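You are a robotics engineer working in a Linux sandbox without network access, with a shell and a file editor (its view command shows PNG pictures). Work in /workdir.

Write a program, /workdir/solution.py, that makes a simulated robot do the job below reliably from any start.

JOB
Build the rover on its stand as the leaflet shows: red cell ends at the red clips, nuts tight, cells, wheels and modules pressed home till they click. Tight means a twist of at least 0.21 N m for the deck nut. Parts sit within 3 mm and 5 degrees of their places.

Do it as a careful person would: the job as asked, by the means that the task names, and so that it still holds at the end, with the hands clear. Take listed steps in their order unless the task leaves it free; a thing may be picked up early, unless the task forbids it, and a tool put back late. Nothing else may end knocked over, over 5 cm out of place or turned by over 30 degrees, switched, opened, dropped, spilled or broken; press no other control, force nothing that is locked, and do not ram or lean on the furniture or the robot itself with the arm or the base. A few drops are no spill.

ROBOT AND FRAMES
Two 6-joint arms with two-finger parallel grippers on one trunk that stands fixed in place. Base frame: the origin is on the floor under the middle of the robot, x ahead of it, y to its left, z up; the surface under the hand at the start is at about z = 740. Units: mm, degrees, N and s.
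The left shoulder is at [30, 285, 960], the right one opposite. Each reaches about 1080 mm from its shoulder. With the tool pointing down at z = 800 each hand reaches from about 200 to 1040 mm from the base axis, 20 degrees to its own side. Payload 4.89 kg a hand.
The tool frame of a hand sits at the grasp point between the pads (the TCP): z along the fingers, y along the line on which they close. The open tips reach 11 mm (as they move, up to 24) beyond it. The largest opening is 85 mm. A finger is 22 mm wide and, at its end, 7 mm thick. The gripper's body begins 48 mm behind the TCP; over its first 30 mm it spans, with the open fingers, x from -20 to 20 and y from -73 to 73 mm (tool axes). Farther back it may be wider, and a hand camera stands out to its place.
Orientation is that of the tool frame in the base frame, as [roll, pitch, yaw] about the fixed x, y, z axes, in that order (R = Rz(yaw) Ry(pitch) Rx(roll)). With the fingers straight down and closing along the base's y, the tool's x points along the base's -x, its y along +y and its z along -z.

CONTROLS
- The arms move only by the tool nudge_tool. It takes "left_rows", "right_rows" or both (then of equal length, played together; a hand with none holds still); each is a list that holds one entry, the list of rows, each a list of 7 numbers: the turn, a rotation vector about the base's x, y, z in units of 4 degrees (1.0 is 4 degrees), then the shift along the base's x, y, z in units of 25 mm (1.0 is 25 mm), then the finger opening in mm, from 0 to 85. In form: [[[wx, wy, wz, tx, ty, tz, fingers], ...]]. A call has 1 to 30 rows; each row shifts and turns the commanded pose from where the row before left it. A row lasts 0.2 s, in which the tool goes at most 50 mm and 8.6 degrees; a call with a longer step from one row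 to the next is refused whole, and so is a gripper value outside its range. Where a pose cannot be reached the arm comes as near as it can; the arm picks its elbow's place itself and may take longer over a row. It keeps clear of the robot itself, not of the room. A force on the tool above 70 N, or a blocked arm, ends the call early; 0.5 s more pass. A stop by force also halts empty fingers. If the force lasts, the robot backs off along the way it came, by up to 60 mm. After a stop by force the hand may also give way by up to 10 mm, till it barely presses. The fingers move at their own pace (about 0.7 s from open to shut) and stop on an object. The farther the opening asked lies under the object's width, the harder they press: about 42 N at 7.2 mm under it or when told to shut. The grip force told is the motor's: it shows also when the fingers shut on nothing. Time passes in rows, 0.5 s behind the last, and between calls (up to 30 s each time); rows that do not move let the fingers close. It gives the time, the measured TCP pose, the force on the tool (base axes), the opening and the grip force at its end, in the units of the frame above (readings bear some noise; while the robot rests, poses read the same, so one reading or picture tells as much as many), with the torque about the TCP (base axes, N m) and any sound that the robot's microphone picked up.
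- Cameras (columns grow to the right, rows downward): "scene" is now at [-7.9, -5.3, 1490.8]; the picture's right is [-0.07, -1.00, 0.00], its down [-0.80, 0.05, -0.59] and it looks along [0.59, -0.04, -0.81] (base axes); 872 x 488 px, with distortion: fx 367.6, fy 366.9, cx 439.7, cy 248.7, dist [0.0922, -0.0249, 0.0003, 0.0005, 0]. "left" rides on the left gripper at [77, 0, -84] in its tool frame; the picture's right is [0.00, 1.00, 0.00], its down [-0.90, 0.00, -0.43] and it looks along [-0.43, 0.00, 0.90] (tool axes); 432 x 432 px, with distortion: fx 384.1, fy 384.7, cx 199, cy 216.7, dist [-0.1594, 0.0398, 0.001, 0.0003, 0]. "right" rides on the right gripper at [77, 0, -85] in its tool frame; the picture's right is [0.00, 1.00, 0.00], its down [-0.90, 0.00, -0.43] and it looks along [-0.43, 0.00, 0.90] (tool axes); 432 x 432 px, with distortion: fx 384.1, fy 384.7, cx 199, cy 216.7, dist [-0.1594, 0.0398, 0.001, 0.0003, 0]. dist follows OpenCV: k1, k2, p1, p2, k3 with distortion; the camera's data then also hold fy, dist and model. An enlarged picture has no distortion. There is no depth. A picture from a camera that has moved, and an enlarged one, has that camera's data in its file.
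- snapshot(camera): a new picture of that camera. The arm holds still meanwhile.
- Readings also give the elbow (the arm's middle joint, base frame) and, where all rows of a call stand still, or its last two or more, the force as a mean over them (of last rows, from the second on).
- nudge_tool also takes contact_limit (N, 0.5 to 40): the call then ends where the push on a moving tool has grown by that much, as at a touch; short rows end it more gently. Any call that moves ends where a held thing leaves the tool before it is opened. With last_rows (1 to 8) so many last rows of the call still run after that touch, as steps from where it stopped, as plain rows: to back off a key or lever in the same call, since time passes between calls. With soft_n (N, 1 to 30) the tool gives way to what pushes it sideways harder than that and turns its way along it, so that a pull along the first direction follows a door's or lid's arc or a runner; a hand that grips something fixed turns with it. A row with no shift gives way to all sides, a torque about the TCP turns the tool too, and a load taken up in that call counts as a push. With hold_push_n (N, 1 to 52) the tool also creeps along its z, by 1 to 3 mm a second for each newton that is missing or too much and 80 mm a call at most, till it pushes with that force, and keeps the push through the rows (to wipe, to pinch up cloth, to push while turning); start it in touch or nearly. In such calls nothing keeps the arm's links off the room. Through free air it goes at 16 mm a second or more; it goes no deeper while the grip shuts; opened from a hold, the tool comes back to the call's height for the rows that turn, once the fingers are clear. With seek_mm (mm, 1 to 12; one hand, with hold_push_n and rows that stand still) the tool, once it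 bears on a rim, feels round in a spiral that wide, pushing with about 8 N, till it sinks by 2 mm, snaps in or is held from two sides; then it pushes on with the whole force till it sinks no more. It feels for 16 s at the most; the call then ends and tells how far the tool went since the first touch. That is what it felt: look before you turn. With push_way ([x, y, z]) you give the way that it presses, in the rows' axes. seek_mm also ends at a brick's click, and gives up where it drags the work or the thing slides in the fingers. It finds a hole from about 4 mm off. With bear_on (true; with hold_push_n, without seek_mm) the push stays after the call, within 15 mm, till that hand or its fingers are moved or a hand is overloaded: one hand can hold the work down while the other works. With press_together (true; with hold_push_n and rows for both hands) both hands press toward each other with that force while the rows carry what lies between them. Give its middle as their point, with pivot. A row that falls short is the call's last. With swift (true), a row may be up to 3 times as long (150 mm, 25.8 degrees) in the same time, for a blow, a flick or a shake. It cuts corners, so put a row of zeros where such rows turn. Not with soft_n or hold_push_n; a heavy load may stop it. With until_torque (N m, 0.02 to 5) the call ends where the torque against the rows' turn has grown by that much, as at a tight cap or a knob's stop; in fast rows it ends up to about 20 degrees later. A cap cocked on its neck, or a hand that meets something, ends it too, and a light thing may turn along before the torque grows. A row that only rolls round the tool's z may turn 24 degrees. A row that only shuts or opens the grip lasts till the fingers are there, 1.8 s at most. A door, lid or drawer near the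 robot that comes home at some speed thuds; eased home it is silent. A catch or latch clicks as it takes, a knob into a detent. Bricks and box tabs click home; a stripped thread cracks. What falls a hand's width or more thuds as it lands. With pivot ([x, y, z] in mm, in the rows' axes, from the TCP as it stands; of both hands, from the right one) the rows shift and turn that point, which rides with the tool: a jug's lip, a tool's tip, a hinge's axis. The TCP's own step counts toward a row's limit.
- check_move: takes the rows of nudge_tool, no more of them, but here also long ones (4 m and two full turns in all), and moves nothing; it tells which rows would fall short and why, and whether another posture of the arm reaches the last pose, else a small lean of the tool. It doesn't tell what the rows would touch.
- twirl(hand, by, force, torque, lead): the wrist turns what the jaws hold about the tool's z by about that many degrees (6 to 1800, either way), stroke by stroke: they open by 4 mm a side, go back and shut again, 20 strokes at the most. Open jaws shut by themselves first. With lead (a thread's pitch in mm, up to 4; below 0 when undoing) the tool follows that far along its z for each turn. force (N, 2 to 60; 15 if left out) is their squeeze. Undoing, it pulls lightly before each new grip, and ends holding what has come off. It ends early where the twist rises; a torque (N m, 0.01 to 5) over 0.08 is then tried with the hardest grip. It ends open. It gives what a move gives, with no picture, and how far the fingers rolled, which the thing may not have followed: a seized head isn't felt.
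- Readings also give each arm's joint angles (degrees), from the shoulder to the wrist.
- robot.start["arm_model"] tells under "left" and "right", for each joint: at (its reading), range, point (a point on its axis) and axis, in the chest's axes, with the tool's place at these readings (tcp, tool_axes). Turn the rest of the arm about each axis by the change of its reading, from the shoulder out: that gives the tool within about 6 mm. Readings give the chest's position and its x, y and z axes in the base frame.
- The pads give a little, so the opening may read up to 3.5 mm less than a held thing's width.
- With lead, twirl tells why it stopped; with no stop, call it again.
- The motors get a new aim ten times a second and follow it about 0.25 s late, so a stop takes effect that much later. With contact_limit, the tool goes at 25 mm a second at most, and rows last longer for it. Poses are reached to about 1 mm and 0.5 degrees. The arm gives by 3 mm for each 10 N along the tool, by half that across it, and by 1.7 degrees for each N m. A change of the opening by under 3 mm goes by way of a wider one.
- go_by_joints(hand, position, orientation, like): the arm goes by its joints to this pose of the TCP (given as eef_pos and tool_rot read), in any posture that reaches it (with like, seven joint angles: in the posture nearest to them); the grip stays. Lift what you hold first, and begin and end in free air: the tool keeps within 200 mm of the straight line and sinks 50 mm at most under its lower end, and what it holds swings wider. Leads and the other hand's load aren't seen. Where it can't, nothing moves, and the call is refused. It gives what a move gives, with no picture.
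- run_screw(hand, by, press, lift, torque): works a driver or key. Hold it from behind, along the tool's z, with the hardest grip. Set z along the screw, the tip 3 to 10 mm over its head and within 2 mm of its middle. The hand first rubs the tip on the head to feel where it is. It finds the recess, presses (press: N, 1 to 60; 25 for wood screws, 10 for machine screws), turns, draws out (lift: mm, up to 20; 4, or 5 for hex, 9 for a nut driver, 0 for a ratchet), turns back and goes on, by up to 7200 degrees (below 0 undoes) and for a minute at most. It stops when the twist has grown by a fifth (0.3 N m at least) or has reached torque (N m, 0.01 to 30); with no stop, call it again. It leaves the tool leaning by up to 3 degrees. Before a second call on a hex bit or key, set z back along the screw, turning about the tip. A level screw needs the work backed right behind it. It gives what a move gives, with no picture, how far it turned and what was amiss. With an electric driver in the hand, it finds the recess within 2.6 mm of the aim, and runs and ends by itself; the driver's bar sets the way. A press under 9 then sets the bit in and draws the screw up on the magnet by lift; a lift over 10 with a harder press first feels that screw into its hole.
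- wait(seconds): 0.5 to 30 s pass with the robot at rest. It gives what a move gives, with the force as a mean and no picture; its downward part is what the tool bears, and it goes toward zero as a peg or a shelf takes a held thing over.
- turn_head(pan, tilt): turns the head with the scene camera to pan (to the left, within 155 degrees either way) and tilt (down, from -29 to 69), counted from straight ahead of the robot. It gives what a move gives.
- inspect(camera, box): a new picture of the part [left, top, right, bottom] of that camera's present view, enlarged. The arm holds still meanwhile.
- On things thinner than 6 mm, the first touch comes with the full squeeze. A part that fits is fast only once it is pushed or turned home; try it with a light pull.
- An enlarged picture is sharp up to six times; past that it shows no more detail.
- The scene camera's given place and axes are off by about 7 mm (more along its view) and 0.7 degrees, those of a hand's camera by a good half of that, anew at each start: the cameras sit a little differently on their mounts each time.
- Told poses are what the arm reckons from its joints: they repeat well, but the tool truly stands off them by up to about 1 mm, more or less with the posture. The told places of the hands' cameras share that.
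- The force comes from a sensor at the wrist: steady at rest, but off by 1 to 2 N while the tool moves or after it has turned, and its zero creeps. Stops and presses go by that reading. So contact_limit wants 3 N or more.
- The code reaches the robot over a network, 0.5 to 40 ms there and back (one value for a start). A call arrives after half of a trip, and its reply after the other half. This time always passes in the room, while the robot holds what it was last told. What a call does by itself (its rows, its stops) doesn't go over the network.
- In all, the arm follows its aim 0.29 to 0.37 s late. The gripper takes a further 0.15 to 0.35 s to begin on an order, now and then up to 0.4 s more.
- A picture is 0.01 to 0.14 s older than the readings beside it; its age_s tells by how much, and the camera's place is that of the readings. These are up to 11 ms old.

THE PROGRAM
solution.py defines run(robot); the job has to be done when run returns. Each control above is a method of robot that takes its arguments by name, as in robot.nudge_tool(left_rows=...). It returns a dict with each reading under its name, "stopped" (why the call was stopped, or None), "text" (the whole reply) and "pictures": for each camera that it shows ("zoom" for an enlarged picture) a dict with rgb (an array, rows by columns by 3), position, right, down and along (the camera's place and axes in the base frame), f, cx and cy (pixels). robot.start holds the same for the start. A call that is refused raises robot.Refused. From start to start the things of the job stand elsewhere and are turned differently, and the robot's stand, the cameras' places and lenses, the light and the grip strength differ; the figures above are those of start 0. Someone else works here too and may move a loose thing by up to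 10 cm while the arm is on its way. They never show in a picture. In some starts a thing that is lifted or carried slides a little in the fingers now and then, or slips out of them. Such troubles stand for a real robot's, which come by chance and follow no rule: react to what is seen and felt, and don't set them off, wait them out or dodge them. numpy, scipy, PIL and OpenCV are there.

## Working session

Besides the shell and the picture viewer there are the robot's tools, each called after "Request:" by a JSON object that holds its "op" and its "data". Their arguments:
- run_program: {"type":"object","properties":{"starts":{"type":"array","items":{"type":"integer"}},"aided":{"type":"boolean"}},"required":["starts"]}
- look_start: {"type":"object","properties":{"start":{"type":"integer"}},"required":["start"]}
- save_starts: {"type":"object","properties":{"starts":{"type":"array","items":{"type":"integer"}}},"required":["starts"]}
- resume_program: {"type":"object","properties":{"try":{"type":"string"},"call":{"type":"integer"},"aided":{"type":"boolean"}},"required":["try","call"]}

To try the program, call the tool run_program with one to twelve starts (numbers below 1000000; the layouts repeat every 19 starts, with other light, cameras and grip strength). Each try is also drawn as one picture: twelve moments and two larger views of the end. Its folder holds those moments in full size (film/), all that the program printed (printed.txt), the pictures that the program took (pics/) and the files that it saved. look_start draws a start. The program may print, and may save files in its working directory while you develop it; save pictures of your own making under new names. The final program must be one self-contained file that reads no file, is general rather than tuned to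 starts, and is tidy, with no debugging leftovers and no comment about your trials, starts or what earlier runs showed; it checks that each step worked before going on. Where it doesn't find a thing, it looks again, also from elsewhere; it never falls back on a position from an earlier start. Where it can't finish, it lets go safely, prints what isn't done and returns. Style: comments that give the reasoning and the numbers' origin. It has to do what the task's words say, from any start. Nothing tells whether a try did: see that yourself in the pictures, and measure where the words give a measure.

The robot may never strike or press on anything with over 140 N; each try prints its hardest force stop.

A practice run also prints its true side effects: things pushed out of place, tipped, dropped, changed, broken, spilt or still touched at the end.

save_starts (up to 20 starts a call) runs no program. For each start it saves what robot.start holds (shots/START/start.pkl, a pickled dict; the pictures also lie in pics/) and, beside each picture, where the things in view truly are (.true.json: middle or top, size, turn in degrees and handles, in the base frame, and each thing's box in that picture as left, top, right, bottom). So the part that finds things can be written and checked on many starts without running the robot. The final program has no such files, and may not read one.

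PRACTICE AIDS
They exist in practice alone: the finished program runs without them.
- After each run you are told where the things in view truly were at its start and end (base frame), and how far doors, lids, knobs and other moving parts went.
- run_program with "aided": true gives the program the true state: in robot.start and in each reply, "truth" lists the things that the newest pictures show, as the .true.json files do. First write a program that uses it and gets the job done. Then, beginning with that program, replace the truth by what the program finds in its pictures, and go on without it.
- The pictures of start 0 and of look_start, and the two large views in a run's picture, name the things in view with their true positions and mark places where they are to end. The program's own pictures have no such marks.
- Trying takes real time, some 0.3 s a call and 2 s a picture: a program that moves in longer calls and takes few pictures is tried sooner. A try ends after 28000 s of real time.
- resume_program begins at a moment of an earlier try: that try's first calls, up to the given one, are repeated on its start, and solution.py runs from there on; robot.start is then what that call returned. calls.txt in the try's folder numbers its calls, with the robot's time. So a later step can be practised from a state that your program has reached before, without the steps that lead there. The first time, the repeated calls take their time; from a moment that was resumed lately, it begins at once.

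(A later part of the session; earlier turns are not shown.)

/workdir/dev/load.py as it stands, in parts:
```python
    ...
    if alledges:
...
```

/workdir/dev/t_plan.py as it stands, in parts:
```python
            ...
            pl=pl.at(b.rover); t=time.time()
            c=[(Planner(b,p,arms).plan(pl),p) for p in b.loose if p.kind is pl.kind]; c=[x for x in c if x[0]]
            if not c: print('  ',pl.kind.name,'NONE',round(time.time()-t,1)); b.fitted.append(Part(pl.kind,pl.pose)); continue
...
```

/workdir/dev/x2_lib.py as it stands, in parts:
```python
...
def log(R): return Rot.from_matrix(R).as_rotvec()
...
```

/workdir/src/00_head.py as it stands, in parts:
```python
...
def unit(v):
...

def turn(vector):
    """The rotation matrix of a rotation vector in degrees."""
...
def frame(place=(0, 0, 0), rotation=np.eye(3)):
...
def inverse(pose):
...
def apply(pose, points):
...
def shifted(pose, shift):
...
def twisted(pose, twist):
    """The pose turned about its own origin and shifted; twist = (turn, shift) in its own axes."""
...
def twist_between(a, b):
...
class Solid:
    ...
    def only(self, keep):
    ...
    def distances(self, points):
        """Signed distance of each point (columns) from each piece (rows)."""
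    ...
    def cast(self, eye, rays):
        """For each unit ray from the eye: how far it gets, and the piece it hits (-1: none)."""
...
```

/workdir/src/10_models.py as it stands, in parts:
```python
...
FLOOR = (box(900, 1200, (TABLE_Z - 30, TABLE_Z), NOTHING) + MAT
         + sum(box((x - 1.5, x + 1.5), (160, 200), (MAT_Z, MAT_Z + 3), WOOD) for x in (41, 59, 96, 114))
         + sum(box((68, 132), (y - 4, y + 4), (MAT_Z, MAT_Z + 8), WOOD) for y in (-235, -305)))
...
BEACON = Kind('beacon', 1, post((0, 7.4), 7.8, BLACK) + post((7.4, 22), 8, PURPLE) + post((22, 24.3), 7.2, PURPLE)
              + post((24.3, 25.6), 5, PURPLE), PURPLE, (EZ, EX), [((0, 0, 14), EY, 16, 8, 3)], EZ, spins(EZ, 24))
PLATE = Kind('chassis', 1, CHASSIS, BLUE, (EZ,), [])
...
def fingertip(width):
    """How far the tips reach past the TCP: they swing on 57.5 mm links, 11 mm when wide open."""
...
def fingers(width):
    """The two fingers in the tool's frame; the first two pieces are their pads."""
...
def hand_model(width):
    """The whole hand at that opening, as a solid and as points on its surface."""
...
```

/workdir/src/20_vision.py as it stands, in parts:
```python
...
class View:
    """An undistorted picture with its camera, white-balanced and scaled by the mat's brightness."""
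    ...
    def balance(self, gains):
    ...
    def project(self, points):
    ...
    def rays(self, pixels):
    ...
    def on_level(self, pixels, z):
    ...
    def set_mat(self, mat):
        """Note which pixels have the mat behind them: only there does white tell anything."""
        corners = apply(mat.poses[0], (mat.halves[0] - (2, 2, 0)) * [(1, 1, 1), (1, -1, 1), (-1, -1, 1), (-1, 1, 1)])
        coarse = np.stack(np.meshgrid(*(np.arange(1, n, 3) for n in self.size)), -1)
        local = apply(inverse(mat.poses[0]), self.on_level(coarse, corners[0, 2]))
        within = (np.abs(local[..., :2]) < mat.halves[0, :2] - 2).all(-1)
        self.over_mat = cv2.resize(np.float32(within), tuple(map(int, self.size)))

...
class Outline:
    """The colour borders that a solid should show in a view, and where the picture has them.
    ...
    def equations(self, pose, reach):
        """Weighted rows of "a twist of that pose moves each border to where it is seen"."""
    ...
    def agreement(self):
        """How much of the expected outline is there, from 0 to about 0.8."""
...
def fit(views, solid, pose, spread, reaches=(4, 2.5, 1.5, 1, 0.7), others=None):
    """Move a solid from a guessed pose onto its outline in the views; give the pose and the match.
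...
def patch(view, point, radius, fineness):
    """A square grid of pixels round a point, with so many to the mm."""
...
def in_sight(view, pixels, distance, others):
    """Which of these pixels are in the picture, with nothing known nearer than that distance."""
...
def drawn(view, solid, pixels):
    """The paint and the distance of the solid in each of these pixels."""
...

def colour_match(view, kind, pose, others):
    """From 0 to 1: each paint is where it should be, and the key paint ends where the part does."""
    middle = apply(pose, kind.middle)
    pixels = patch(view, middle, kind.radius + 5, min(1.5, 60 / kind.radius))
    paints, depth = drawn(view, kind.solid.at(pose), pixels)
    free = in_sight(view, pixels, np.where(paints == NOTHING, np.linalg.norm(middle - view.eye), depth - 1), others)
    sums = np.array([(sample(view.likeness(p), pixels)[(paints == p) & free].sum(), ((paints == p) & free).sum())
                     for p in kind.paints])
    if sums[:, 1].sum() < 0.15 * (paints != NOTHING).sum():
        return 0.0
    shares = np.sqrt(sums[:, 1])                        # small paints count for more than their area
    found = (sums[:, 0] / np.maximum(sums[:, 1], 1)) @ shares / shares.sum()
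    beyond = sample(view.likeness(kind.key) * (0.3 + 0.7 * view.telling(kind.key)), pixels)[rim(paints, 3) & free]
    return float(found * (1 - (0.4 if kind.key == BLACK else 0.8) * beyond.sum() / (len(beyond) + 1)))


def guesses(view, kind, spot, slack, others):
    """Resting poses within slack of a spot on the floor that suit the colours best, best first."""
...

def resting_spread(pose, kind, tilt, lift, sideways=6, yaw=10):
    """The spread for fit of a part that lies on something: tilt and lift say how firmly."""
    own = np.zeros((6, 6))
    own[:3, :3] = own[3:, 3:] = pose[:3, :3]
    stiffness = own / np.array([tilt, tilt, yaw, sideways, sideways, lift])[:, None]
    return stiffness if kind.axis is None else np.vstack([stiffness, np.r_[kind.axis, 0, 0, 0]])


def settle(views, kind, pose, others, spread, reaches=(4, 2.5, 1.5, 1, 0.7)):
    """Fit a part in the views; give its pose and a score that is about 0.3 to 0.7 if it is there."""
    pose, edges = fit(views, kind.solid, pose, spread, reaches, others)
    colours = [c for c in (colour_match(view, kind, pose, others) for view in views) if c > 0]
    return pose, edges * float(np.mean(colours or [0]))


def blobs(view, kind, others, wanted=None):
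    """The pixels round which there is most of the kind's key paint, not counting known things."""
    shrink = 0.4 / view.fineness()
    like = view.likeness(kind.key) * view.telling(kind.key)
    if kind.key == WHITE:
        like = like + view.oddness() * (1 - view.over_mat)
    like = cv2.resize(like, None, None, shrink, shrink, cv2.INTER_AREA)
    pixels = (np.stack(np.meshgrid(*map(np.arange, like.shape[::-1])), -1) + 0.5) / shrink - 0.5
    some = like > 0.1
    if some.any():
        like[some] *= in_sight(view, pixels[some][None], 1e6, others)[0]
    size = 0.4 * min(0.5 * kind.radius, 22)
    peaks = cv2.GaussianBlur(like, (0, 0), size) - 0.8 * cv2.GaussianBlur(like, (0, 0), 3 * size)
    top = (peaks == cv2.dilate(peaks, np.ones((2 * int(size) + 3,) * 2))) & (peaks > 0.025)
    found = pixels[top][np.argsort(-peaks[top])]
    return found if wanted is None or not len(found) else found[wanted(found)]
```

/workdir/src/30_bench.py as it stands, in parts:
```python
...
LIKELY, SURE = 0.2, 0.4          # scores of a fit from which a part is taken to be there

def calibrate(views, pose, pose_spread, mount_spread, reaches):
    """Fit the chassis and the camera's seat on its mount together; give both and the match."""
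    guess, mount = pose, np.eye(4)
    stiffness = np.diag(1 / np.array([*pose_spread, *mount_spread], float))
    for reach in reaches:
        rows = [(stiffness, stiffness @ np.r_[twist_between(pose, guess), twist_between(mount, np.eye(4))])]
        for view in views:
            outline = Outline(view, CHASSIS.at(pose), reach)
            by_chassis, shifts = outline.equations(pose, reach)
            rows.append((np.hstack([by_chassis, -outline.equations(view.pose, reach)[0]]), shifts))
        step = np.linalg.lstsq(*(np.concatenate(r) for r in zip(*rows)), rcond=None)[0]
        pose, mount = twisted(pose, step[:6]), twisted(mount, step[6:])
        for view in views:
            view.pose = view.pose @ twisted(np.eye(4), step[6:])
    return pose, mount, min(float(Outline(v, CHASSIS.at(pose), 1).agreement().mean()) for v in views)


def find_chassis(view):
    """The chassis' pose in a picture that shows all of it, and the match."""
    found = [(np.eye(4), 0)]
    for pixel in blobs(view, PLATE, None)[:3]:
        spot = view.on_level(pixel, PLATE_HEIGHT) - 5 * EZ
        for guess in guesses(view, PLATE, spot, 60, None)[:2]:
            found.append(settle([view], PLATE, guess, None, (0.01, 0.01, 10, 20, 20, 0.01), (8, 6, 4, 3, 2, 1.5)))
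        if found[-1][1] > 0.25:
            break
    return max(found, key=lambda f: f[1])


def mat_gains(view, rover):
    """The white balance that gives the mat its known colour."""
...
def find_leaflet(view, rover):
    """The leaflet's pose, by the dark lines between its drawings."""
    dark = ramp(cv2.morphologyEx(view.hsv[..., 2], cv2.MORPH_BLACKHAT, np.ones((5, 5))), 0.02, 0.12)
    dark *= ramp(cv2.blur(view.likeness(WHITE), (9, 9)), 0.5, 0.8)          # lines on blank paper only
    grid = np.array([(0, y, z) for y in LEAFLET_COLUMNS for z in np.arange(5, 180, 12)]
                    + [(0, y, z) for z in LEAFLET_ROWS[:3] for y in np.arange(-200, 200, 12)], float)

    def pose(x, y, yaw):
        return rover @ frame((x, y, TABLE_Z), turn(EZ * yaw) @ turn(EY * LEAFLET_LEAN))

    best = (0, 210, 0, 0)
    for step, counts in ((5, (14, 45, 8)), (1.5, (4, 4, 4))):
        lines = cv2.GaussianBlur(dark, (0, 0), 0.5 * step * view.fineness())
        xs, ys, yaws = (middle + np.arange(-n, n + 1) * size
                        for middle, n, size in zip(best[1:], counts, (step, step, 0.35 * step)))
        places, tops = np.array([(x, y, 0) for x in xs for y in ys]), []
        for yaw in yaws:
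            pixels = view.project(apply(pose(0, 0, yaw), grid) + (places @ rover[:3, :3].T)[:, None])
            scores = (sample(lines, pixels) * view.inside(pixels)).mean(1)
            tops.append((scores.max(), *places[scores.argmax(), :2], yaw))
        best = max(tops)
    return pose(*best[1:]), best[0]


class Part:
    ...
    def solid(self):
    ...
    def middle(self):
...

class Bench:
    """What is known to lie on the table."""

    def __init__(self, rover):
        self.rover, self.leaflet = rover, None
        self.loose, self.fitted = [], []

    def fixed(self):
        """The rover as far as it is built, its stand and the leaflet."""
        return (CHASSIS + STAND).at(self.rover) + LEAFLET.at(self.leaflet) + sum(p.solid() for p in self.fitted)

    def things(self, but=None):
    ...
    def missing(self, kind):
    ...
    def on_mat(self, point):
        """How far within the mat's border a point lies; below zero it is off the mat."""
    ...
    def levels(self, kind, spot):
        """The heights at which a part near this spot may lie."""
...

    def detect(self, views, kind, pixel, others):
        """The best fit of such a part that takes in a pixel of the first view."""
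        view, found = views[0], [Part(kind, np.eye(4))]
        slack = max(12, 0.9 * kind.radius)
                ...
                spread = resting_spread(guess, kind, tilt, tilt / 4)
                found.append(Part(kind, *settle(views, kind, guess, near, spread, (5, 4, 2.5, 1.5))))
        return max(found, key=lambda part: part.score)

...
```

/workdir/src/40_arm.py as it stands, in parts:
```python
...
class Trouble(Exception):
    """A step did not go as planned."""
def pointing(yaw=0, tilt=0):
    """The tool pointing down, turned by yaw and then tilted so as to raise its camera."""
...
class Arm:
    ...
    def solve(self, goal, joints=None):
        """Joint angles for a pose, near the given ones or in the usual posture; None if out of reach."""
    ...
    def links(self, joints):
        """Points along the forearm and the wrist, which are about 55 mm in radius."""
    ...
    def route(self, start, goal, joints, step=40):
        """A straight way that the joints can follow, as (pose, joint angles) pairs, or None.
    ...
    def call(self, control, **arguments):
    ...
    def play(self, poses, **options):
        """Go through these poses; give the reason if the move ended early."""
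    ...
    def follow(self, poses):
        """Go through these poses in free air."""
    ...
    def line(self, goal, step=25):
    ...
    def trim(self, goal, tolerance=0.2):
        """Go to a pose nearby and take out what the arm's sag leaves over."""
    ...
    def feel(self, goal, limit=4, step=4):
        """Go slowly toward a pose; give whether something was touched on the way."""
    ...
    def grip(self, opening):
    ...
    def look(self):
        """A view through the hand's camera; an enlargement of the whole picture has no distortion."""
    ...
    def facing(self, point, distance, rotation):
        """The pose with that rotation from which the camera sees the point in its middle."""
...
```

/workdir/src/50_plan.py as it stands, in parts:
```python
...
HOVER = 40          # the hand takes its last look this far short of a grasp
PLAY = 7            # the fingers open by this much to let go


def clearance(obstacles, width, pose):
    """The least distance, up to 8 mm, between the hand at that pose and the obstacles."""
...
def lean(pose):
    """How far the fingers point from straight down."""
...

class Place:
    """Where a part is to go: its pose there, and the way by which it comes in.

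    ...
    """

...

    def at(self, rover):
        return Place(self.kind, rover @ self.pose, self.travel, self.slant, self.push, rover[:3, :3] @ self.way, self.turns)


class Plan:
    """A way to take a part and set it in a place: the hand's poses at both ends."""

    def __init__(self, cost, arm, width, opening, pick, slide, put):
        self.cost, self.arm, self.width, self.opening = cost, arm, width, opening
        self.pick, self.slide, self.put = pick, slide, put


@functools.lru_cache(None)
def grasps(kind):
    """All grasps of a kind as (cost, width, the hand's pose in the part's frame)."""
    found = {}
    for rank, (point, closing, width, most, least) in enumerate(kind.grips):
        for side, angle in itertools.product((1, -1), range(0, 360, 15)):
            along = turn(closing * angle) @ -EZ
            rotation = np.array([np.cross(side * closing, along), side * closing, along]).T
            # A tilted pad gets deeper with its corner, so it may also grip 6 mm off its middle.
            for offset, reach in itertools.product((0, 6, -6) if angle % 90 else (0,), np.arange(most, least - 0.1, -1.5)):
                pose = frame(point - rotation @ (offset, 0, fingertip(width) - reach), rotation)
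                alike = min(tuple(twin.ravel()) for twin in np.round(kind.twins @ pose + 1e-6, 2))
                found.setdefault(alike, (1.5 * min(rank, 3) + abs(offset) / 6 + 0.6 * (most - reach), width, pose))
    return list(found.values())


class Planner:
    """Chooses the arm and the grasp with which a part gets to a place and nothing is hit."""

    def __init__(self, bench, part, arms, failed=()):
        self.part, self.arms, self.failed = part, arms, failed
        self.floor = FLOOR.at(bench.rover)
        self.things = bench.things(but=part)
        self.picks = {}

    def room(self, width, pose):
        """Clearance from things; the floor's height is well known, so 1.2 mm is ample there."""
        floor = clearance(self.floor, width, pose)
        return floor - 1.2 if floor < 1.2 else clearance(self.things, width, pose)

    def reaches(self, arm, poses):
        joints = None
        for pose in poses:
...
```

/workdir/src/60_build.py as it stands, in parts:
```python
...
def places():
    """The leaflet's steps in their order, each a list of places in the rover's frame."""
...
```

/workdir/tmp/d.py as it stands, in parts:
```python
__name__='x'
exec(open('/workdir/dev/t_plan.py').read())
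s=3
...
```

```bash
cd /workdir && python3 - <<'EOF'
p='/workdir/src/50_plan.py'
s=open(p).read()
a=s.index("class Plan:")
s=s[:a]+'''class Plan:
    """A way to take a part and set it in a place: the hand's poses at both ends."""

    def __init__(self, cost, arm, part, place, width, pick, opening, slide, put):
        self.cost, self.arm, self.part, self.place, self.width = cost, arm, part, place, width
        self.pick, self.opening, self.slide, self.put = pick, opening, slide, put
        self.hover = backed(pick, HOVER)


@functools.lru_cache(None)
def grasps(kind):
    """All different grasps of a kind as (cost, width, the hand's pose in the part's frame)."""
    found = {}
    for rank, (point, closing, width, most, least) in enumerate(kind.grips):
        for side, angle in itertools.product((1, -1), range(0, 360, 15)):
            along = turn(closing * angle) @ -EZ
            rotation = np.array([np.cross(side * closing, along), side * closing, along]).T
            # Gripping 6 mm off the pads' middle dodges a neighbour, or gets a tilted pad deeper.
            for offset, reach in itertools.product((0, 6, -6), np.arange(most, least - 0.1, -1.5)):
                pose = frame(point - rotation @ (offset, 0, fingertip(width) - reach), rotation)
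                alike = min(tuple(twin.ravel()) for twin in np.round(kind.twins @ pose + 1e-6, 2))
                found.setdefault(alike, (1.5 * min(rank, 3) + abs(offset) / 5 + 0.6 * (most - reach), width, pose))
    return list(found.values())


def cheapest(poses, costs, judge):
    """(cost, pose, ...) for the best of these poses, or None; judge gives (added cost, ...) or None."""
    best = None
    for k in np.argsort(costs):
        if costs[k] >= (best[0] - 0.3 if best else BARRED):
            break
        verdict = judge(poses[k])
        if verdict and (best is None or costs[k] + verdict[0] < best[0]):
            best = (costs[k] + verdict[0], poses[k], *verdict[1:])
    return best


class Planner:
    """Chooses the arm and the grasp with which a part gets to a place and nothing is hit.

    failed lists the (arm, pose) of grasps that came to nothing; their like is avoided.
    """

    def __init__(self, bench, part, failed=()):
        self.part, self.failed = part, failed
        self.floor, self.things = FLOOR.at(bench.rover), bench.things(but=part)
        self.known = {}

    def once(self, function, *arguments):
        """The function's result, worked out only the first time; the last argument is a pose."""
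        key = (function.__name__, *arguments[:-1], arguments[-1].round(2).tobytes())
        if key not in self.known:
            self.known[key] = function(*arguments)
        return self.known[key]

    def room(self, width, pose):
        """Clearance from things; the floor's height is well known, so 1.2 mm is ample there."""
        floor = clearance(self.floor, width, pose)
        return floor - 1.2 if floor < 1.2 else clearance(self.things, width, pose)

    def awkwardness(self, width, poses):
        """The costs of these poses at first sight: upright with the camera toward the robot is best."""
        tips = np.array([(x, y * (width / 2 + 3), fingertip(width), 1) for x in (-11, 11) for y in (-1, 1)])
        corners = (poses @ tips.T)[:, :3].transpose(0, 2, 1).reshape(-1, 3)
        sunk = self.floor.distances(corners).min(0).reshape(-1, 4).min(1) < 1.2
        return np.where(sunk | (lean(poses) > 61), BARRED, (lean(poses) / 20) ** 2 + 0.3 * (1 + poses[:, 0, 0]))

    def reaches(self, arm, poses):
        joints = None
        for pose in poses:
            joints = arm.solve(pose, joints)
            if joints is None or (self.floor + self.things).distances(arm.links(joints)).min() < 65:
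                return False
        return True

    def slide(self, width, pose):
        """The shift along the floor that frees the part from under an overhang, or None."""
        shifts = [np.zeros(3)] + [turn(EZ * a) @ EX * far + 1.5 * EZ for far in (12, 25, 45) for a in range(0, 360, 45)]
        least = min(0.5, self.once(self.gap, self.part.pose) - 0.3)
        for shift in shifts:
            way = [shift * share for share in (0.5, 1)] + [shift + EZ * z for z in (6, 12, 20, 30, 45)]
            if (all(self.once(self.gap, shifted(self.part.pose, s)) > least for s in way)
                    and all(clearance(self.things, width, shifted(pose, s)) > 0.5 for s in way[::2])):
                return shift
        return None

    def gap(self, pose):
        return gap(self.things, self.part.kind, pose)

    def approach(self, width, pose):
        """(cost, opening, slide) of coming in to grasp at that pose, or None."""
        options = []
        for spare in (16, 10, 6) if self.room(width, pose) >= 1 else ():
            opening = min(85, width + spare)
            room = min(self.room(opening, backed(pose, back)) for back in (0, 12, 26, HOVER))
            if room >= 1:
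                options.append((0.3 * (16 - spare) + 1.5 * max(0, 5 - room), opening))
            if room >= 5:
                break
        slide = self.slide(width, pose) if options else None
        return None if slide is None else (*min(options), slide)

    def judge_pick(self, arm, width, pose):
        approach, hover = self.once(self.approach, width, pose), backed(pose, HOVER)
        if not approach or not self.reaches(arm, (pose, hover, shifted(pose, 90 * EZ))):
            return None
        eye, skin = (hover @ arm.camera)[:3, 3], apply(self.part.pose, self.part.kind.skin[::7])
        hidden = np.mean(self.things.cast(eye, unit(skin - eye))[0] < np.linalg.norm(skin - eye, axis=1) - 3)
        tried = sum(other is arm and turned(pose, before) < 20 for other, before in self.failed)
        return approach[0] + 6 * hidden + 4 * tried, *approach[1:]

    def entry(self, width, place, pose):
        """The clearance on the way in to a place, while letting go and on the way out."""
        room = 8
        for opening, at in ((width, pose), (width + PLAY, pose), (width + PLAY, backed(pose, 15)),
                            (width, place.short(pose, place.travel / 2)), (width, place.short(pose, place.travel))):
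            room = min(room, self.room(opening, at)) if room >= 1 else room
        return room

    def judge_put(self, arm, width, place, pose):
        room, start = self.once(self.entry, width, place, pose), place.short(pose, place.travel)
        if room < 1 or not self.reaches(arm, (pose, start, shifted(start, 60 * EZ))):
            return None
        return (max(0, 3 - room),)

    def plan(self, place, arms, hovering=False):
        """The best plan, or None.  A hand that hovers over the part already is turned as little as may be."""
        kind, options, best = self.part.kind, [], None
        for cost, width, grasp in grasps(kind):
            picks, puts = self.part.pose @ kind.twins @ grasp, place.pose @ place.turns @ grasp
            slanting = puts[:, :3, 2] @ place.way < np.cos(np.radians(place.slant + 1))
            if lean(picks).min() > 61 or slanting.all():
                continue
            pick_costs = self.awkwardness(width, picks) + (turned(picks, arms[0].pose) / 25 if hovering else 0)
            put_costs = self.awkwardness(width, puts) + BARRED * slanting
            for rank, arm in enumerate(arms):
                own = cost + 0.7 * rank + np.linalg.norm(self.part.middle()[:2] - arm.points[0, :2]) / 150
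                options.append((own + pick_costs.min() + put_costs.min(), own, arm, width, grasp,
                                picks, pick_costs, puts, put_costs))
        for least, cost, arm, width, grasp, picks, pick_costs, puts, put_costs in sorted(options, key=lambda o: o[0]):
            if least >= (0.85 * best.cost if best else BARRED):
                break
            if hand_model(round(width))[0].only(slice(2, None)).at(grasp).distances(kind.skin).min() < 0.5:
                continue
            pick = cheapest(picks, pick_costs, lambda pose: self.once(self.judge_pick, arm, width, pose))
            put = pick and cheapest(puts, put_costs, lambda pose: self.judge_put(arm, width, place, pose))
            if put and (best is None or cost + pick[0] + put[0] < best.cost):
                best = Plan(cost + pick[0] + put[0], arm, self.part, place, width, *pick[1:], put[1])
        return best
'''
s=s.replace("PLAY = 7            # the fingers open by this much to let go\n","PLAY = 7            # the fingers open by this much to let go\nBARRED = 100        # a cost that rules a pose out\n")
s=s.replace("class Place:",'''def turned(poses, other):
    """By how much these poses are turned against another."""
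    return np.degrees(np.arccos(np.clip(((poses[..., :3, :3] * other[:3, :3]).sum((-2, -1)) - 1) / 2, -1, 1)))


def backed(pose, distance):
    """The hand drawn back along its fingers."""
    return shifted(pose, -distance * pose[:3, 2])


class Place:''')
s=s.replace("""    def at(self, rover):""","""    def short(self, pose, distance):
        return shifted(pose, -distance * self.way)

    def at(self, rover):""")
open(p,'w').write(s)
p='/workdir/src/10_models.py'
s=open(p).read()
s=s.replace("[((0, 0, 14), EY, 16, 8, 3)]","[((0, 0, 14), EY, 16, 8, 2)]")
open(p,'w').write(s)
p='/workdir/src/30_bench.py'
s=open(p).read()
s=s.replace("""                found.append(Part(kind, *settle(views, kind, guess, near, spread, (5, 4, 2.5, 1.5))))
        return max(found, key=lambda part: part.score)""","""                found.append(Part(kind, *settle(views, kind, guess, near, spread, (5, 4, 2.5, 1.5))))
        return max(found, key=lambda part: part.score * (1 if part.upright() else 0.85))""")
s=s.replace("""

class Bench:""","""
    def tipped(self):
        \"\"\"How far it is from lying the usual way up.\"\"\"
        return float(np.degrees(np.arccos(np.clip((self.pose @ self.kind.twins)[:, 2, 2].max(), -1, 1))))

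    def upright(self):
        return self.tipped() < 45


class Bench:""")
open(p,'w').write(s)
p='/workdir/dev/t_plan.py'
s=open(p).read()
s=s.replace("Planner(b,p,arms).plan(pl)","Planner(b,p).plan(pl,arms)")
open(p,'w').write(s)
EOF
rm tmp/bench*.pkl; export OMP_NUM_THREADS=1 OPENBLAS_NUM_THREADS=1; (timeout 550 python3 dev/t_plan.py 3 > tmp/a.txt & timeout 550 python3 dev/t_plan.py 9 >tmp/b.txt; wait); cat tmp/a.txt tmp/b.txt
```

```text
start 3 [635. -50. 781.]
   spacer       7.6s cost  5.8 left  w16 o32 pick lean 0 yaw 0 put lean 0 yaw 0 mid [ 0.  0. 23.] slide [0. 0. 0.]
   spacer       6.4s cost 15.3 right w16 o32 pick lean 15 yaw 75 put lean 15 yaw -45 mid [-5.  0. 26.] slide [0. 0. 0.]
   cell         0.5s cost  5.5 left  w18 o34 pick lean 0 yaw -88 put lean 0 yaw -90 mid [ 0. -0. 18.] slide [8. 8. 2.]
   cell         0.1s cost  6.3 left  w18 o34 pick lean 0 yaw 41 put lean 0 yaw 90 mid [ 0.  0. 20.] slide [0. 0. 0.]
   line sensor NONE 0.1
   motor        1.2s cost  6.5 left  w20 o36 pick lean 0 yaw -90 put lean 0 yaw -90 mid [ 8. -0. 24.] slide [0. 0. 0.]
   motor        1.0s cost  7.4 left  w20 o36 pick lean 0 yaw 90 put lean 0 yaw 90 mid [-8.  0. 23.] slide [0. 0. 0.]
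   motor        0.6s cost  7.4 right w20 o36 pick lean 0 yaw -90 put lean 0 yaw -90 mid [-8.  0. 23.] slide [0. 0. 0.]
   motor        0.3s cost  7.8 right w20 o36 pick lean 0 yaw 90 put lean 0 yaw 90 mid [ 8. -0. 23.] slide [0. 0. 0.]
   deck         0.3s cost 14.1 right w54 o70 pick lean 2 yaw 90 put lean 0 yaw 0 mid [-60.   0.  16.] slide [0. 0. 0.]
   nut          0.2s cost  4.5 right w28 o44 pick lean 0 yaw 0 put lean 0 yaw 0 mid [ 0.  0. 22.] slide [0. 0. 0.]
   nut          0.0s cost  5.0 right w28 o44 pick lean 0 yaw 0 put lean 0 yaw 0 mid [-0. -0. 22.] slide [0. 0. 0.]
   wheel        0.6s cost 15.7 left  w56 o72 pick lean 45 yaw 45 put lean 45 yaw 90 mid [ 6.  0. 15.] slide [0. 0. 0.]
   wheel        0.3s cost 15.9 left  w56 o72 pick lean 45 yaw 45 put lean 45 yaw 90 mid [ 6. -0. 15.] slide [0. 0. 0.]
   wheel        0.2s cost 16.4 right w56 o72 pick lean 45 yaw 0 put lean 45 yaw 90 mid [-6.  0. 15.] slide [0. 0. 0.]
   wheel        0.1s cost 16.4 right w56 o72 pick lean 45 yaw -15 put lean 45 yaw -90 mid [ 6.  0. 15.] slide [0. 0. 0.]
   controller   0.1s cost  4.5 left  w44 o60 pick lean 0 yaw 0 put lean 0 yaw 0 mid [-0.  0. 18.] slide [0. 0. 0.]
   beacon       0.1s cost  6.9 right w16 o32 pick lean 1 yaw 0 put lean 0 yaw 0 mid [ 6. -0. 17.] slide [0. 0. 0.]
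   sonar        0.2s cost  4.5 left  w46 o62 pick lean 0 yaw -32 put lean 0 yaw 0 mid [ 3. -0. 20.] slide [0. 0. 0.]
start 9 [535.  -50.5 781. ]
   spacer       2.0s cost  4.1 left  w16 o32 pick lean 2 yaw 0 put lean 0 yaw 0 mid [-0.  0. 23.] slide [0. 0. 0.]
   spacer       0.9s cost  5.3 right w16 o32 pick lean 0 yaw 0 put lean 0 yaw 0 mid [ 0.  0. 23.] slide [0. 0. 0.]
   cell         0.6s cost  4.9 left  w18 o34 pick lean 0 yaw -100 put lean 0 yaw 90 mid [ 0.  0. 18.] slide [8. 8. 2.]
   cell NONE 0.3
   line sensor NONE 0.1
   motor        1.9s cost  6.0 left  w20 o36 pick lean 0 yaw 90 put lean 0 yaw 90 mid [-8.  0. 24.] slide [0. 0. 0.]
   motor        1.1s cost  6.2 left  w20 o36 pick lean 0 yaw 90 put lean 0 yaw 90 mid [-8.  0. 24.] slide [0. 0. 0.]
   motor        0.8s cost  6.2 right w20 o36 pick lean 0 yaw -89 put lean 0 yaw -90 mid [-8. -0. 24.] slide [0. 0. 0.]
   motor        0.5s cost  6.6 right w20 o36 pick lean 0 yaw -90 put lean 0 yaw -90 mid [-8.  0. 24.] slide [0. 0. 0.]
   deck         0.4s cost  7.6 right w54 o70 pick lean 2 yaw 89 put lean 0 yaw 0 mid [ 0.  0. 16.] slide [0. 0. 0.]
   nut          0.2s cost  3.9 right w28 o44 pick lean 0 yaw 0 put lean 0 yaw 0 mid [ 0.  0. 22.] slide [0. 0. 0.]
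   nut          0.0s cost  4.3 right w28 o44 pick lean 0 yaw 0 put lean 0 yaw 0 mid [ 0. -0. 22.] slide [0. 0. 0.]
   wheel        0.9s cost 10.1 right w56 o72 pick lean 28 yaw -24 put lean 45 yaw -90 mid [-0. -0. 14.] slide [0. 0. 0.]
   wheel        0.6s cost 15.1 left  w56 o72 pick lean 45 yaw 45 put lean 45 yaw 90 mid [ 6.  0. 15.] slide [0. 0. 0.]
   wheel        0.6s cost 15.8 right w56 o72 pick lean 45 yaw -75 put lean 45 yaw -90 mid [ 6. -0. 15.] slide [0. 0. 0.]
   wheel        0.2s cost 15.6 left  w56 o72 pick lean 45 yaw 30 put lean 45 yaw -90 mid [ 6.  0. 15.] slide [0. 0. 0.]
   controller   0.2s cost  4.0 left  w44 o60 pick lean 0 yaw -24 put lean 0 yaw 0 mid [-0.  0. 18.] slide [0. 0. 0.]
   beacon       0.3s cost  3.1 right w16 o32 pick lean 0 yaw 0 put lean 0 yaw 0 mid [-0.  0. 17.] slide [0. 0. 0.]
   sonar        0.2s cost  2.6 left  w46 o62 pick lean 0 yaw 23 put lean 0 yaw 0 mid [ 3.  0. 20.] slide [0. 0. 0.]
```

```bash
cd /workdir && python3 - <<'EOF'
p='/workdir/src/30_bench.py'
s=open(p).read()
s=s.replace("""    def pose(x, y, yaw):
        return rover @ frame(""","""    def pose(x, y, yaw):
        return frame(""").replace("apply(pose(0, 0, yaw), grid) + (places @ rover[:3, :3].T)[:, None])","apply(rover, apply(pose(0, 0, yaw), grid) + places[:, None]))").replace("    return pose(*best[1:]), best[0]","    return pose(*best[1:])").replace("The leaflet's pose, by","The leaflet's pose in the rover's frame, by")
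s=s.replace("""    def __init__(self, rover):
        self.rover, self.leaflet = rover, None
        self.loose, self.fitted = [], []
""","""    def __init__(self, rover, leaflet):
        self.rover, self.leaflet = rover, leaflet
        self.loose, self.fitted = [], []                # fitted parts are kept in the rover's frame
        self.doubts = []                                # poor fits, worth a closer look if a part is missing

    def built(self):
        \"\"\"The rover as far as it is built, in its own frame.\"\"\"
        return CHASSIS + sum(part.solid() for part in self.fitted)
""")
s=s.replace("""        \"\"\"The rover as far as it is built, its stand and the leaflet.\"\"\"
        return (CHASSIS + STAND).at(self.rover) + LEAFLET.at(self.leaflet) + sum(p.solid() for p in self.fitted)
""","""        return (self.built() + STAND + LEAFLET.at(self.leaflet)).at(self.rover)
""")
a=s.index("    def detect(")
s=s[:a]+'''    def detect(self, view, kind, pixel, others):
        """The best fit of such a part that takes in that pixel."""
        found, slack = [Part(kind, np.eye(4))], max(12, 0.9 * kind.radius)
        for level in self.levels(kind, view.on_level(pixel, self.rover[2, 3] + MAT_Z + 5)):
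            spot = view.on_level(pixel, level + 10) - 10 * EZ
            near = others.near(spot, kind.radius + slack + 60)
            for guess in guesses(view, kind, spot, slack, near):
                inside = self.on_mat(apply(guess, kind.middle))
                tilt = 10 if abs(inside) < kind.radius else 1       # it may hang over the mat's border
                spread = resting_spread(guess, kind, tilt, tilt / 4)
                found.append(Part(kind, *settle([view], kind, guess, near, spread, (5, 4, 2.5, 1.5))))
        return max(found, key=Part.merit)

    def search(self, views, kinds=KINDS):
        """Add the parts that are missing and that one of these views shows."""
        for kind in kinds:
            found, others = [], self.things()
            for view in views:
                view.set_mat(MAT.at(self.rover))
                pixels, misses = blobs(view, kind, others) if self.missing(kind) else np.zeros((0, 2)), 0
                for pixel in pixels[self.on_mat(view.on_level(pixels, self.rover[2, 3] + MAT_Z)) > -130]:
                    sure = [part for part in found if part.score > SURE]
                    if misses == 10 or len(sure) >= self.missing(kind) and misses:
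                        break
                    if all(part.solid().cast(view.eye, view.rays(pixel[None]))[1][0] < 0 for part in sure):
                        part = self.detect(view, kind, pixel, others)
                        found = [other for other in found if not (other.overlaps(part) and other.score < part.score)]
                        found += [part] * (not any(other.overlaps(part) for other in found))
                        misses += part.score < SURE
            for part in sorted(found, key=lambda p: -p.score):
                if part.score > 0.1 and self.things().distances(part.middle()[None]).min() > 3:
                    (self.loose if part.score > LIKELY and self.missing(kind) else self.doubts).append(part)

    def measure(self, view, part):
        """Measure a known part anew in a close view; give False if it should show there and doesn't."""
        kind, others = part.kind, self.things(but=part).near(part.middle(), 200)
        if shown(view, kind, part.pose, others) < 0.3:
            return True
        view.set_mat(MAT.at(self.rover))
        fresh, found = self.detect(view, kind, view.project(part.middle()), others), []
        # It most likely lies flat, but it may also lean on something.
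        for pose, tilt, trust in ((fresh.pose, 0.7, 1.1), (fresh.pose, 12, 1), (part.pose, 12, 1)):
            reaches = (2, 1.5, 1, 0.7) if tilt < 1 else (5, 4, 3, 2, 1.5, 1, 0.7)
            one = Part(kind, *settle([view], kind, pose, others, resting_spread(pose, kind, tilt, tilt * 0.7), reaches))
            found.append((one.merit() * trust, one))
        best = max(found, key=lambda f: f[0])[1]
        if best.score > LIKELY:
            part.pose, part.score = best.pose, best.score
        return best.score > LIKELY
'''
s=s.replace('''    def upright(self):
        return self.tipped() < 45
''','''    def merit(self):
        """The score, less a little if it lies in an unusual way."""
        return self.score * (1 if self.tipped() < 45 else 0.8)

    def overlaps(self, other):
        return np.linalg.norm(self.middle()[:2] - other.middle()[:2]) < min(self.kind.radius, 18) + 3
''')
open(p,'w').write(s)
p='/workdir/src/20_vision.py'
s=open(p).read()
s=s.replace("def blobs(view, kind, others, wanted=None):","def blobs(view, kind, others):").replace("""    found = pixels[top][np.argsort(-peaks[top])]
    return found if wanted is None or not len(found) else found[wanted(found)]
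""","""    return pixels[top][np.argsort(-peaks[top])]
""")
s=s.replace("def colour_match(",'''def shown(view, kind, pose, others):
    """The share of a part at that pose that the view would show."""
    pixels = patch(view, apply(pose, kind.middle), kind.radius, 12 / kind.radius)
    paints, depth = drawn(view, kind.solid.at(pose), pixels)
    return (in_sight(view, pixels, depth - 1, others) & (paints != NOTHING)).sum() / max(1, (paints != NOTHING).sum())


def colour_match(''')
s=s.replace("""        corners = apply(mat.poses[0], (mat.halves[0] - (2, 2, 0)) * [(1, 1, 1), (1, -1, 1), (-1, -1, 1), (-1, 1, 1)])
""","").replace("self.on_level(coarse, corners[0, 2]))","self.on_level(coarse, mat.poses[0, 2, 3] + mat.halves[0, 2]))")
open(p,'w').write(s)
EOF
cat >> src/60_build.py <<'EOF'


class Builder:
    def __init__(self, robot):
        self.robot, self.readings = robot, dict(robot.start)
        self.arms = [Arm(robot, side, self.readings) for side in ('left', 'right')]     # the busy one first
        self.bench, self.wide = None, None
        self.scene_mount, self.scene_gains = np.eye(4), np.ones(3)

    # ---- getting about

    def is_free(self, arm, way, margin, floor):
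        """Whether the hand, its load and the arm keep that far from everything along a route."""
        obstacles = self.bench.things() + FLOOR.at(shifted(self.bench.rover, floor * EZ))
        width = arm.width if arm.load else max(arm.width, arm.opening)
        return all(clearance(obstacles, width, pose) >= margin and obstacles.distances(arm.links(joints)).min() > 60
                   and (not arm.load or gap(obstacles, arm.load.kind, pose @ arm.load.pose) >= margin)
                   for pose, joints in way)

    def travel(self, arm, goal, opening=None):
        """Up, across and down to a pose.  A load is carried low, in case it slips."""
        start = arm.pose
        for height in (20, 40, 60, 85, 120, 170, 240):
            corners = [shifted(pose, EZ * max(0, self.bench.rover[2, 3] + height - pose[2, 3])) for pose in (start, goal)]
            legs, joints = [], arm.joints
            for a, b in zip([start, *corners], [*corners, goal]):
                legs.append(arm.route(a, b, joints, 30))
                if legs[-1] is None:
                    break
                joints = legs[-1][-1][1]
            # Across, the floor counts as 36 mm higher: a part not yet seen may stand that tall.
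            if legs[-1] and self.is_free(arm, legs[1], 7, 36):
                break
        else:
            raise Trouble(f'no free way for the {arm.side} arm')
        for number, leg in enumerate(legs):
            if number == 1 and opening is not None:
                arm.opening = opening
            if number == 1 or np.linalg.norm(leg[-1][0][:3, 3] - arm.pose[:3, 3]) > 2.5:
                arm.follow([pose for pose, _ in leg])

    def use(self, arm):
        """Clear the table for one arm: the other waits out to its side."""
        other = next(a for a in self.arms if a is not arm)
        aside = frame((350, other.sign * 620, 1050), pointing())
        if np.linalg.norm(other.pose[:3, 3] - aside[:3, 3]) > 20:
            self.travel(other, aside)
        self.arms = [arm, other]

    def raise_hands(self):
        """Both hands high and ahead of their shoulders, where they hide nothing from the head."""
        for arm in self.arms:
            goal = frame((560, arm.sign * 330, 1150), pointing())
            if self.bench:
                self.travel(arm, goal)
            else:
                arm.follow([pose for pose, _ in arm.route(arm.pose, goal, arm.joints)])

    # ---- looking

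    def zoom(self, centre, xs, ys, zs):
        """An enlarged view from the head of a region round a point."""
        pixels = self.wide.project(centre + np.array(list(itertools.product(xs, ys, zs))))
        box = np.clip([pixels.min(0) - 5, pixels.max(0) + 5], 0, self.wide.size).astype(int).ravel().tolist()
        return View(self.robot.inspect(camera='scene', box=box)['pictures']['zoom'], self.scene_mount, self.scene_gains)

    def overview(self):
        """Views of the mat's two halves and of the table round them."""
        return [self.zoom(self.bench.rover[:3, 3], (-280, 200), (-40 * side, 520 * side), (TABLE_Z, 0)) for side in (1, -1)]

    def find_rover(self):
        """Find the chassis and the leaflet from the head, turning it if need be; give the view."""
        for head in (None, (0, 55), (25, 55), (-25, 55), (0, 40)):
            if head:
                self.robot.turn_head(pan=head[0], tilt=head[1])
            self.wide = View(self.robot.snapshot(camera='scene')['pictures']['scene'])
            spots = self.wide.on_level(blobs(self.wide, PLATE, None), PLATE_HEIGHT)
            for spot in spots[np.linalg.norm(spots[:, :2] - (600, 0), axis=1) < 400][:2]:
                view = self.zoom(spot, (-150, 400), (-250, 250), (TABLE_Z, 120))
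                rover, score = find_chassis(view)
                if score > LIKELY:
                    self.scene_gains = mat_gains(view, rover)
                    view.balance(self.scene_gains)
                    self.bench = Bench(rover, find_leaflet(view, rover))
                    return view
        raise Trouble('the chassis is not to be seen')

    def touch_plate(self, arm):
        """Feel the height of the plate with shut fingers, in its bare middle."""
        above = frame(self.bench.rover[:3, 3] + EZ * (fingertip(0) + 25), self.bench.rover[:3, :3] @ pointing())
        self.travel(arm, above, opening=0)
        if not arm.feel(shifted(above, -45 * EZ), step=2):
            raise Trouble('the plate was not felt')
        # The arm gives by 0.3 mm for each N, but its readings follow the true place.
        height = arm.pose[2, 3] - fingertip(0)
        arm.line(shifted(arm.pose, 60 * EZ))
        return height

    def calibrate_hand(self, arm, first):
        """Find how a hand's camera sits, from views of the chassis; the first hand also places the rover."""
        self.use(arm)
        rover, views = self.bench.rover, []
        spread = (0.3, 0.3, 2, 20, 20, 3) if first else (0.1, 0.1, 0.1, 0.7, 0.7, 0.7)
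        for distance, yaw, tilt in ((300, 0, -20), (240, 75, 0), (240, -75, 0), (240, 0, 15), (240, 150 * arm.sign, -10)):
            pose = arm.facing(rover[:3, 3], distance, pointing(yaw, tilt))
            if arm.solve(pose) is None:
                continue
            self.travel(arm, pose, opening=85)
            views.append(arm.look())
            if len(views) == 1:
                if first:
                    rover = find_chassis(views[0])[0]
                arm.gains = mat_gains(views[0], rover)
                views[0].balance(arm.gains)
            rover, arm.mount, match = calibrate(views, rover, self.bench.rover, spread, (12, 9, 6, 4, 2.5, 1.5))
        if first:
            self.bench.rover = rover
            self.bench.rover = shifted(rover, EZ * (self.touch_plate(arm) - rover[2, 3]))
            spread = (0.3, 0.3, 2, 20, 20, 0.05)
        rover, arm.mount, match = calibrate(views, rover, self.bench.rover, spread, (3, 2, 1.5, 1, 0.7))
        if match < 0.3:
            raise Trouble(f'the {arm.side} camera does not make out the chassis')
        if first:
            self.bench.rover = rover
        return views

    def prepare(self):
        self.raise_hands()
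        views = [self.find_rover()]
        views += self.overview()
        seen = self.bench.rover
        self.arms.sort(key=lambda arm: -arm.sign * seen[1, 3])
        close = [view for k, arm in enumerate(list(self.arms)) for view in self.calibrate_hand(arm, k == 0)]
        for view in views:
            view.pose = shifted(view.pose, self.bench.rover[:3, 3] - seen[:3, 3])
        self.scene_mount = calibrate(views, self.bench.rover, self.bench.rover, (0.01,) * 6, (4, 3, 2, 1.5, 1), 2)[1]
        self.bench.leaflet = find_leaflet(views[0], self.bench.rover)
        self.bench.search(views[1:] + close[1::2])

    # ---- handling

    def choose(self, place):
        """The best plan among the loose parts of that kind."""
        best = None
        parts = [part for part in self.bench.loose if part.kind is place.kind]
        for part in sorted(parts, key=lambda p: np.linalg.norm(p.middle() - place.pose[:3, 3])):
            plan = Planner(self.bench, part).plan(place, self.arms)
            if plan and (best is None or plan.cost < best.cost):
                best = plan
            if best and best.cost < place.kind.easy:
                break
        return best

    def take(self, plan):
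        """Look at the part from just above it, grasp it and lift it; give the plan as it was carried out."""
        arm, part = plan.arm, plan.part
        self.use(arm)
        self.travel(arm, plan.hover, plan.opening)
        for _ in range(4):
            view = arm.look()
            for other in sorted(self.bench.loose, key=lambda p: p is not part):
                if other.solid().distances(part.middle()[None]).min() < 70 and not self.bench.measure(view, other):
                    raise Trouble(f'the {other.kind.name} is not where it was')
            plan = Planner(self.bench, part).plan(plan.place, [arm], hovering=True)
            if not plan:
                raise Trouble(f'no grasp for the {part.kind.name}')
            if turned(plan.hover, arm.pose) < 8 and np.linalg.norm(plan.hover[:3, 3] - arm.pose[:3, 3]) < 12:
                break
            self.travel(arm, plan.hover, plan.opening)
        if arm.opening != plan.opening:
            arm.grip(plan.opening)
        arm.trim(plan.hover, 0.4)
        if arm.feel(plan.pick) and np.linalg.norm(arm.pose[:3, 3] - plan.pick[:3, 3]) > 2:
            raise Trouble(f'something is in the way to the {part.kind.name}')
        arm.grip(plan.width - 10)
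        if abs(arm.width - plan.width + 1) > 3.5:
            raise Trouble(f'the {part.kind.name} is not in the fingers')
        self.bench.loose.remove(part)
        arm.load = Part(part.kind, inverse(plan.pick) @ part.pose)
        if plan.slide.any():
            arm.line(shifted(arm.pose, plan.slide), 8)
        return plan

    def sight(self, arm):
        """Measure the load in the fingers and the rover in one picture; give the rover as this arm sees it."""
        view, load, built = arm.look(), arm.load, self.bench.built()
        view.set_mat(MAT.at(self.bench.rover))
        pose = arm.pose @ load.pose
        # The pads fix two turns and one shift; a part can slide along them and turn between them.
        spread = held_spread(load.pose, load.kind)
        pose, score = settle([view], load.kind, pose, built.at(self.bench.rover), spread, (5, 3, 2, 1.5, 1, 0.7, 0.5))
        if score < LIKELY:
            raise Trouble(f'the {load.kind.name} is not seen in the fingers')
        load.pose = inverse(arm.pose) @ pose
        others = load.kind.solid.at(pose) + STAND.at(self.bench.rover)
        return fit([view], built, self.bench.rover, (0.2, 0.2, 0.3, 1, 1, 0.7), (2.5, 1.5, 1, 0.7, 0.5), others)[0]

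    def seat(self, plan):
        arm, place = plan.arm, plan.place
        self.travel(arm, place.short(plan.put, place.travel))
        target = inverse(self.bench.rover) @ plan.put @ arm.load.pose
        rover = self.sight(arm)
        put = rover @ target @ inverse(arm.load.pose)
        arm.trim(place.short(put, place.travel - 2))
        touched = arm.feel(place.short(put, -1.5), 5, 2)
        log('felt', touched, 'short by', (put[:3, 3] - arm.pose[:3, 3]).round(2))
        if place.push:
            arm.play([arm.pose] * 8, hold_push_n=place.push, push_way=place.way.tolist())
            log('pressed, short by', (put[:3, 3] - arm.pose[:3, 3]).round(2))
        load, arm.load = arm.load, None
        arm.grip(plan.width + PLAY)
        if load.kind is NUT:
            for _ in range(5):
                reply = arm.call('twirl', hand=arm.side, by=1800, lead=1.25, torque=0.3)
                log('twirled, short by', (put[:3, 3] - arm.pose[:3, 3]).round(2))
                if reply['stopped']:
                    break
        arm.line(backed(arm.pose, 30), 10)
        self.bench.fitted.append(Part(load.kind, target))
        view = arm.look()
        pose, score = settle([view], load.kind, self.bench.rover @ target, self.bench.built().only(slice(-len(load.kind.solid))).at(self.bench.rover), (3, 3, 3, 2, 2, 3))
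        log('placed at', twist_between(target, inverse(self.bench.rover) @ pose).round(1), score)

    def build(self):
        self.prepare()
        for step in places():
            for place in step:
                place = place.at(self.bench.rover)
                self.seat(self.take(self.choose(place)))
        self.raise_hands()


def run(robot):
    Builder(robot).build()
EOF
python3 - <<'EOF'
p='/workdir/src/30_bench.py'
s=open(p).read()
a=s.index("def calibrate("); b=s.index("def find_chassis")
s=s[:a]+'''def calibrate(views, pose, guess, spread, reaches, slack=1):
    """Fit the chassis and the camera's seat on its mount together; give both and the worst match.

    The chassis is held to the guess within spread.  A hand's camera sits within about 0.5 degrees
    and 5 mm (more along its view) of where it is told to; slack multiplies that.
    """
    mount = inverse(views[0].told) @ views[0].pose
    stiffness = np.diag(1 / np.r_[spread, slack * np.array([0.5, 0.5, 0.5, 5, 5, 10])])
    for reach in reaches:
        rows = [(stiffness, stiffness @ np.r_[twist_between(pose, guess), twist_between(mount, np.eye(4))])]
        for view in views:
            outline = Outline(view, CHASSIS.at(pose), reach)
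            by_chassis, shifts = outline.equations(pose, reach)
            rows.append((np.hstack([by_chassis, -outline.equations(view.pose, reach)[0]]), shifts))
        step = np.linalg.lstsq(*(np.concatenate(r) for r in zip(*rows)), rcond=None)[0]
        pose, mount = twisted(pose, step[:6]), twisted(mount, step[6:])
        for view in views:
            view.pose = view.told @ mount
    return pose, mount, min(float(Outline(v, CHASSIS.at(pose), 1).agreement().mean()) for v in views)


'''+s[b:]
open(p,'w').write(s)
p='/workdir/src/20_vision.py'
s=open(p).read()
a=s.index("def resting_spread"); b=s.index("def settle(")
s=s[:a]+'''def stiffness_of(pose, kind, spread):
    """The matrix for fit from a spread given in the axes that the pose is given in."""
    own = np.zeros((6, 6))
    own[:3, :3] = own[3:, 3:] = pose[:3, :3]
    stiffness = own / np.array(spread)[:, None]
    return stiffness if kind.axis is None else np.vstack([stiffness, np.r_[kind.axis, 0, 0, 0]])


def resting_spread(pose, kind, tilt, lift):
    """For a part that lies on something: tilt and lift say how firmly."""
    return stiffness_of(pose, kind, (tilt, tilt, 10, 6, 6, lift))


def held_spread(pose, kind):
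    """For a part held at that pose in the tool's frame: it can only slide along the pads and turn between them."""
    return stiffness_of(pose, kind, (1, 5, 1, 3, 0.7, 2))


'''+s[b:]
open(p,'w').write(s)
p='/workdir/src/60_build.py'
s=open(p).read()
s=s.replace("""        # The pads fix two turns and one shift; a part can slide along them and turn between them.
""","").replace("best.cost < place.kind.easy","best.cost < 8 + place.slant / 6")
open(p,'w').write(s)
EOF
python3 - <<'EOF'
import pickle,numpy as np
for s in (3,12):
    d=pickle.load(open(f'/workdir/runs/007_start{s}/shots.pkl','rb'))
    for k in 'LRM': print(k,d[k]['position'],d[k]['along'],d[k]['right'],d[k]['cx'],d[k]['cy'])
EOF
```

```text
L [  -3.6  -11.  1497.1] [ 0.6484 -0.0872 -0.7563] [-0.1333 -0.9911  0.    ] 756.6 126.7
R [  -3.6  -11.  1497.1] [ 0.6484 -0.0872 -0.7563] [-0.1332 -0.9911  0.    ] 175.7 182.6
M [  -3.6  -11.  1497.1] [ 0.6484 -0.0872 -0.7563] [-0.1332 -0.9911  0.    ] 480.6 314.3
L [-8.2000e+00 -5.0000e-01  1.4902e+03] [ 0.5868 -0.0042 -0.8098] [-0.0072 -1.      0.    ] 698.6 233.9
R [-8.2000e+00 -5.0000e-01  1.4902e+03] [ 0.5868 -0.0042 -0.8098] [-0.0072 -1.      0.    ] 29.2 240.8
M [-8.2000e+00 -5.0000e-01  1.4902e+03] [ 0.5868 -0.0042 -0.8097] [-0.0072 -1.      0.    ] 368.3 406.1
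```

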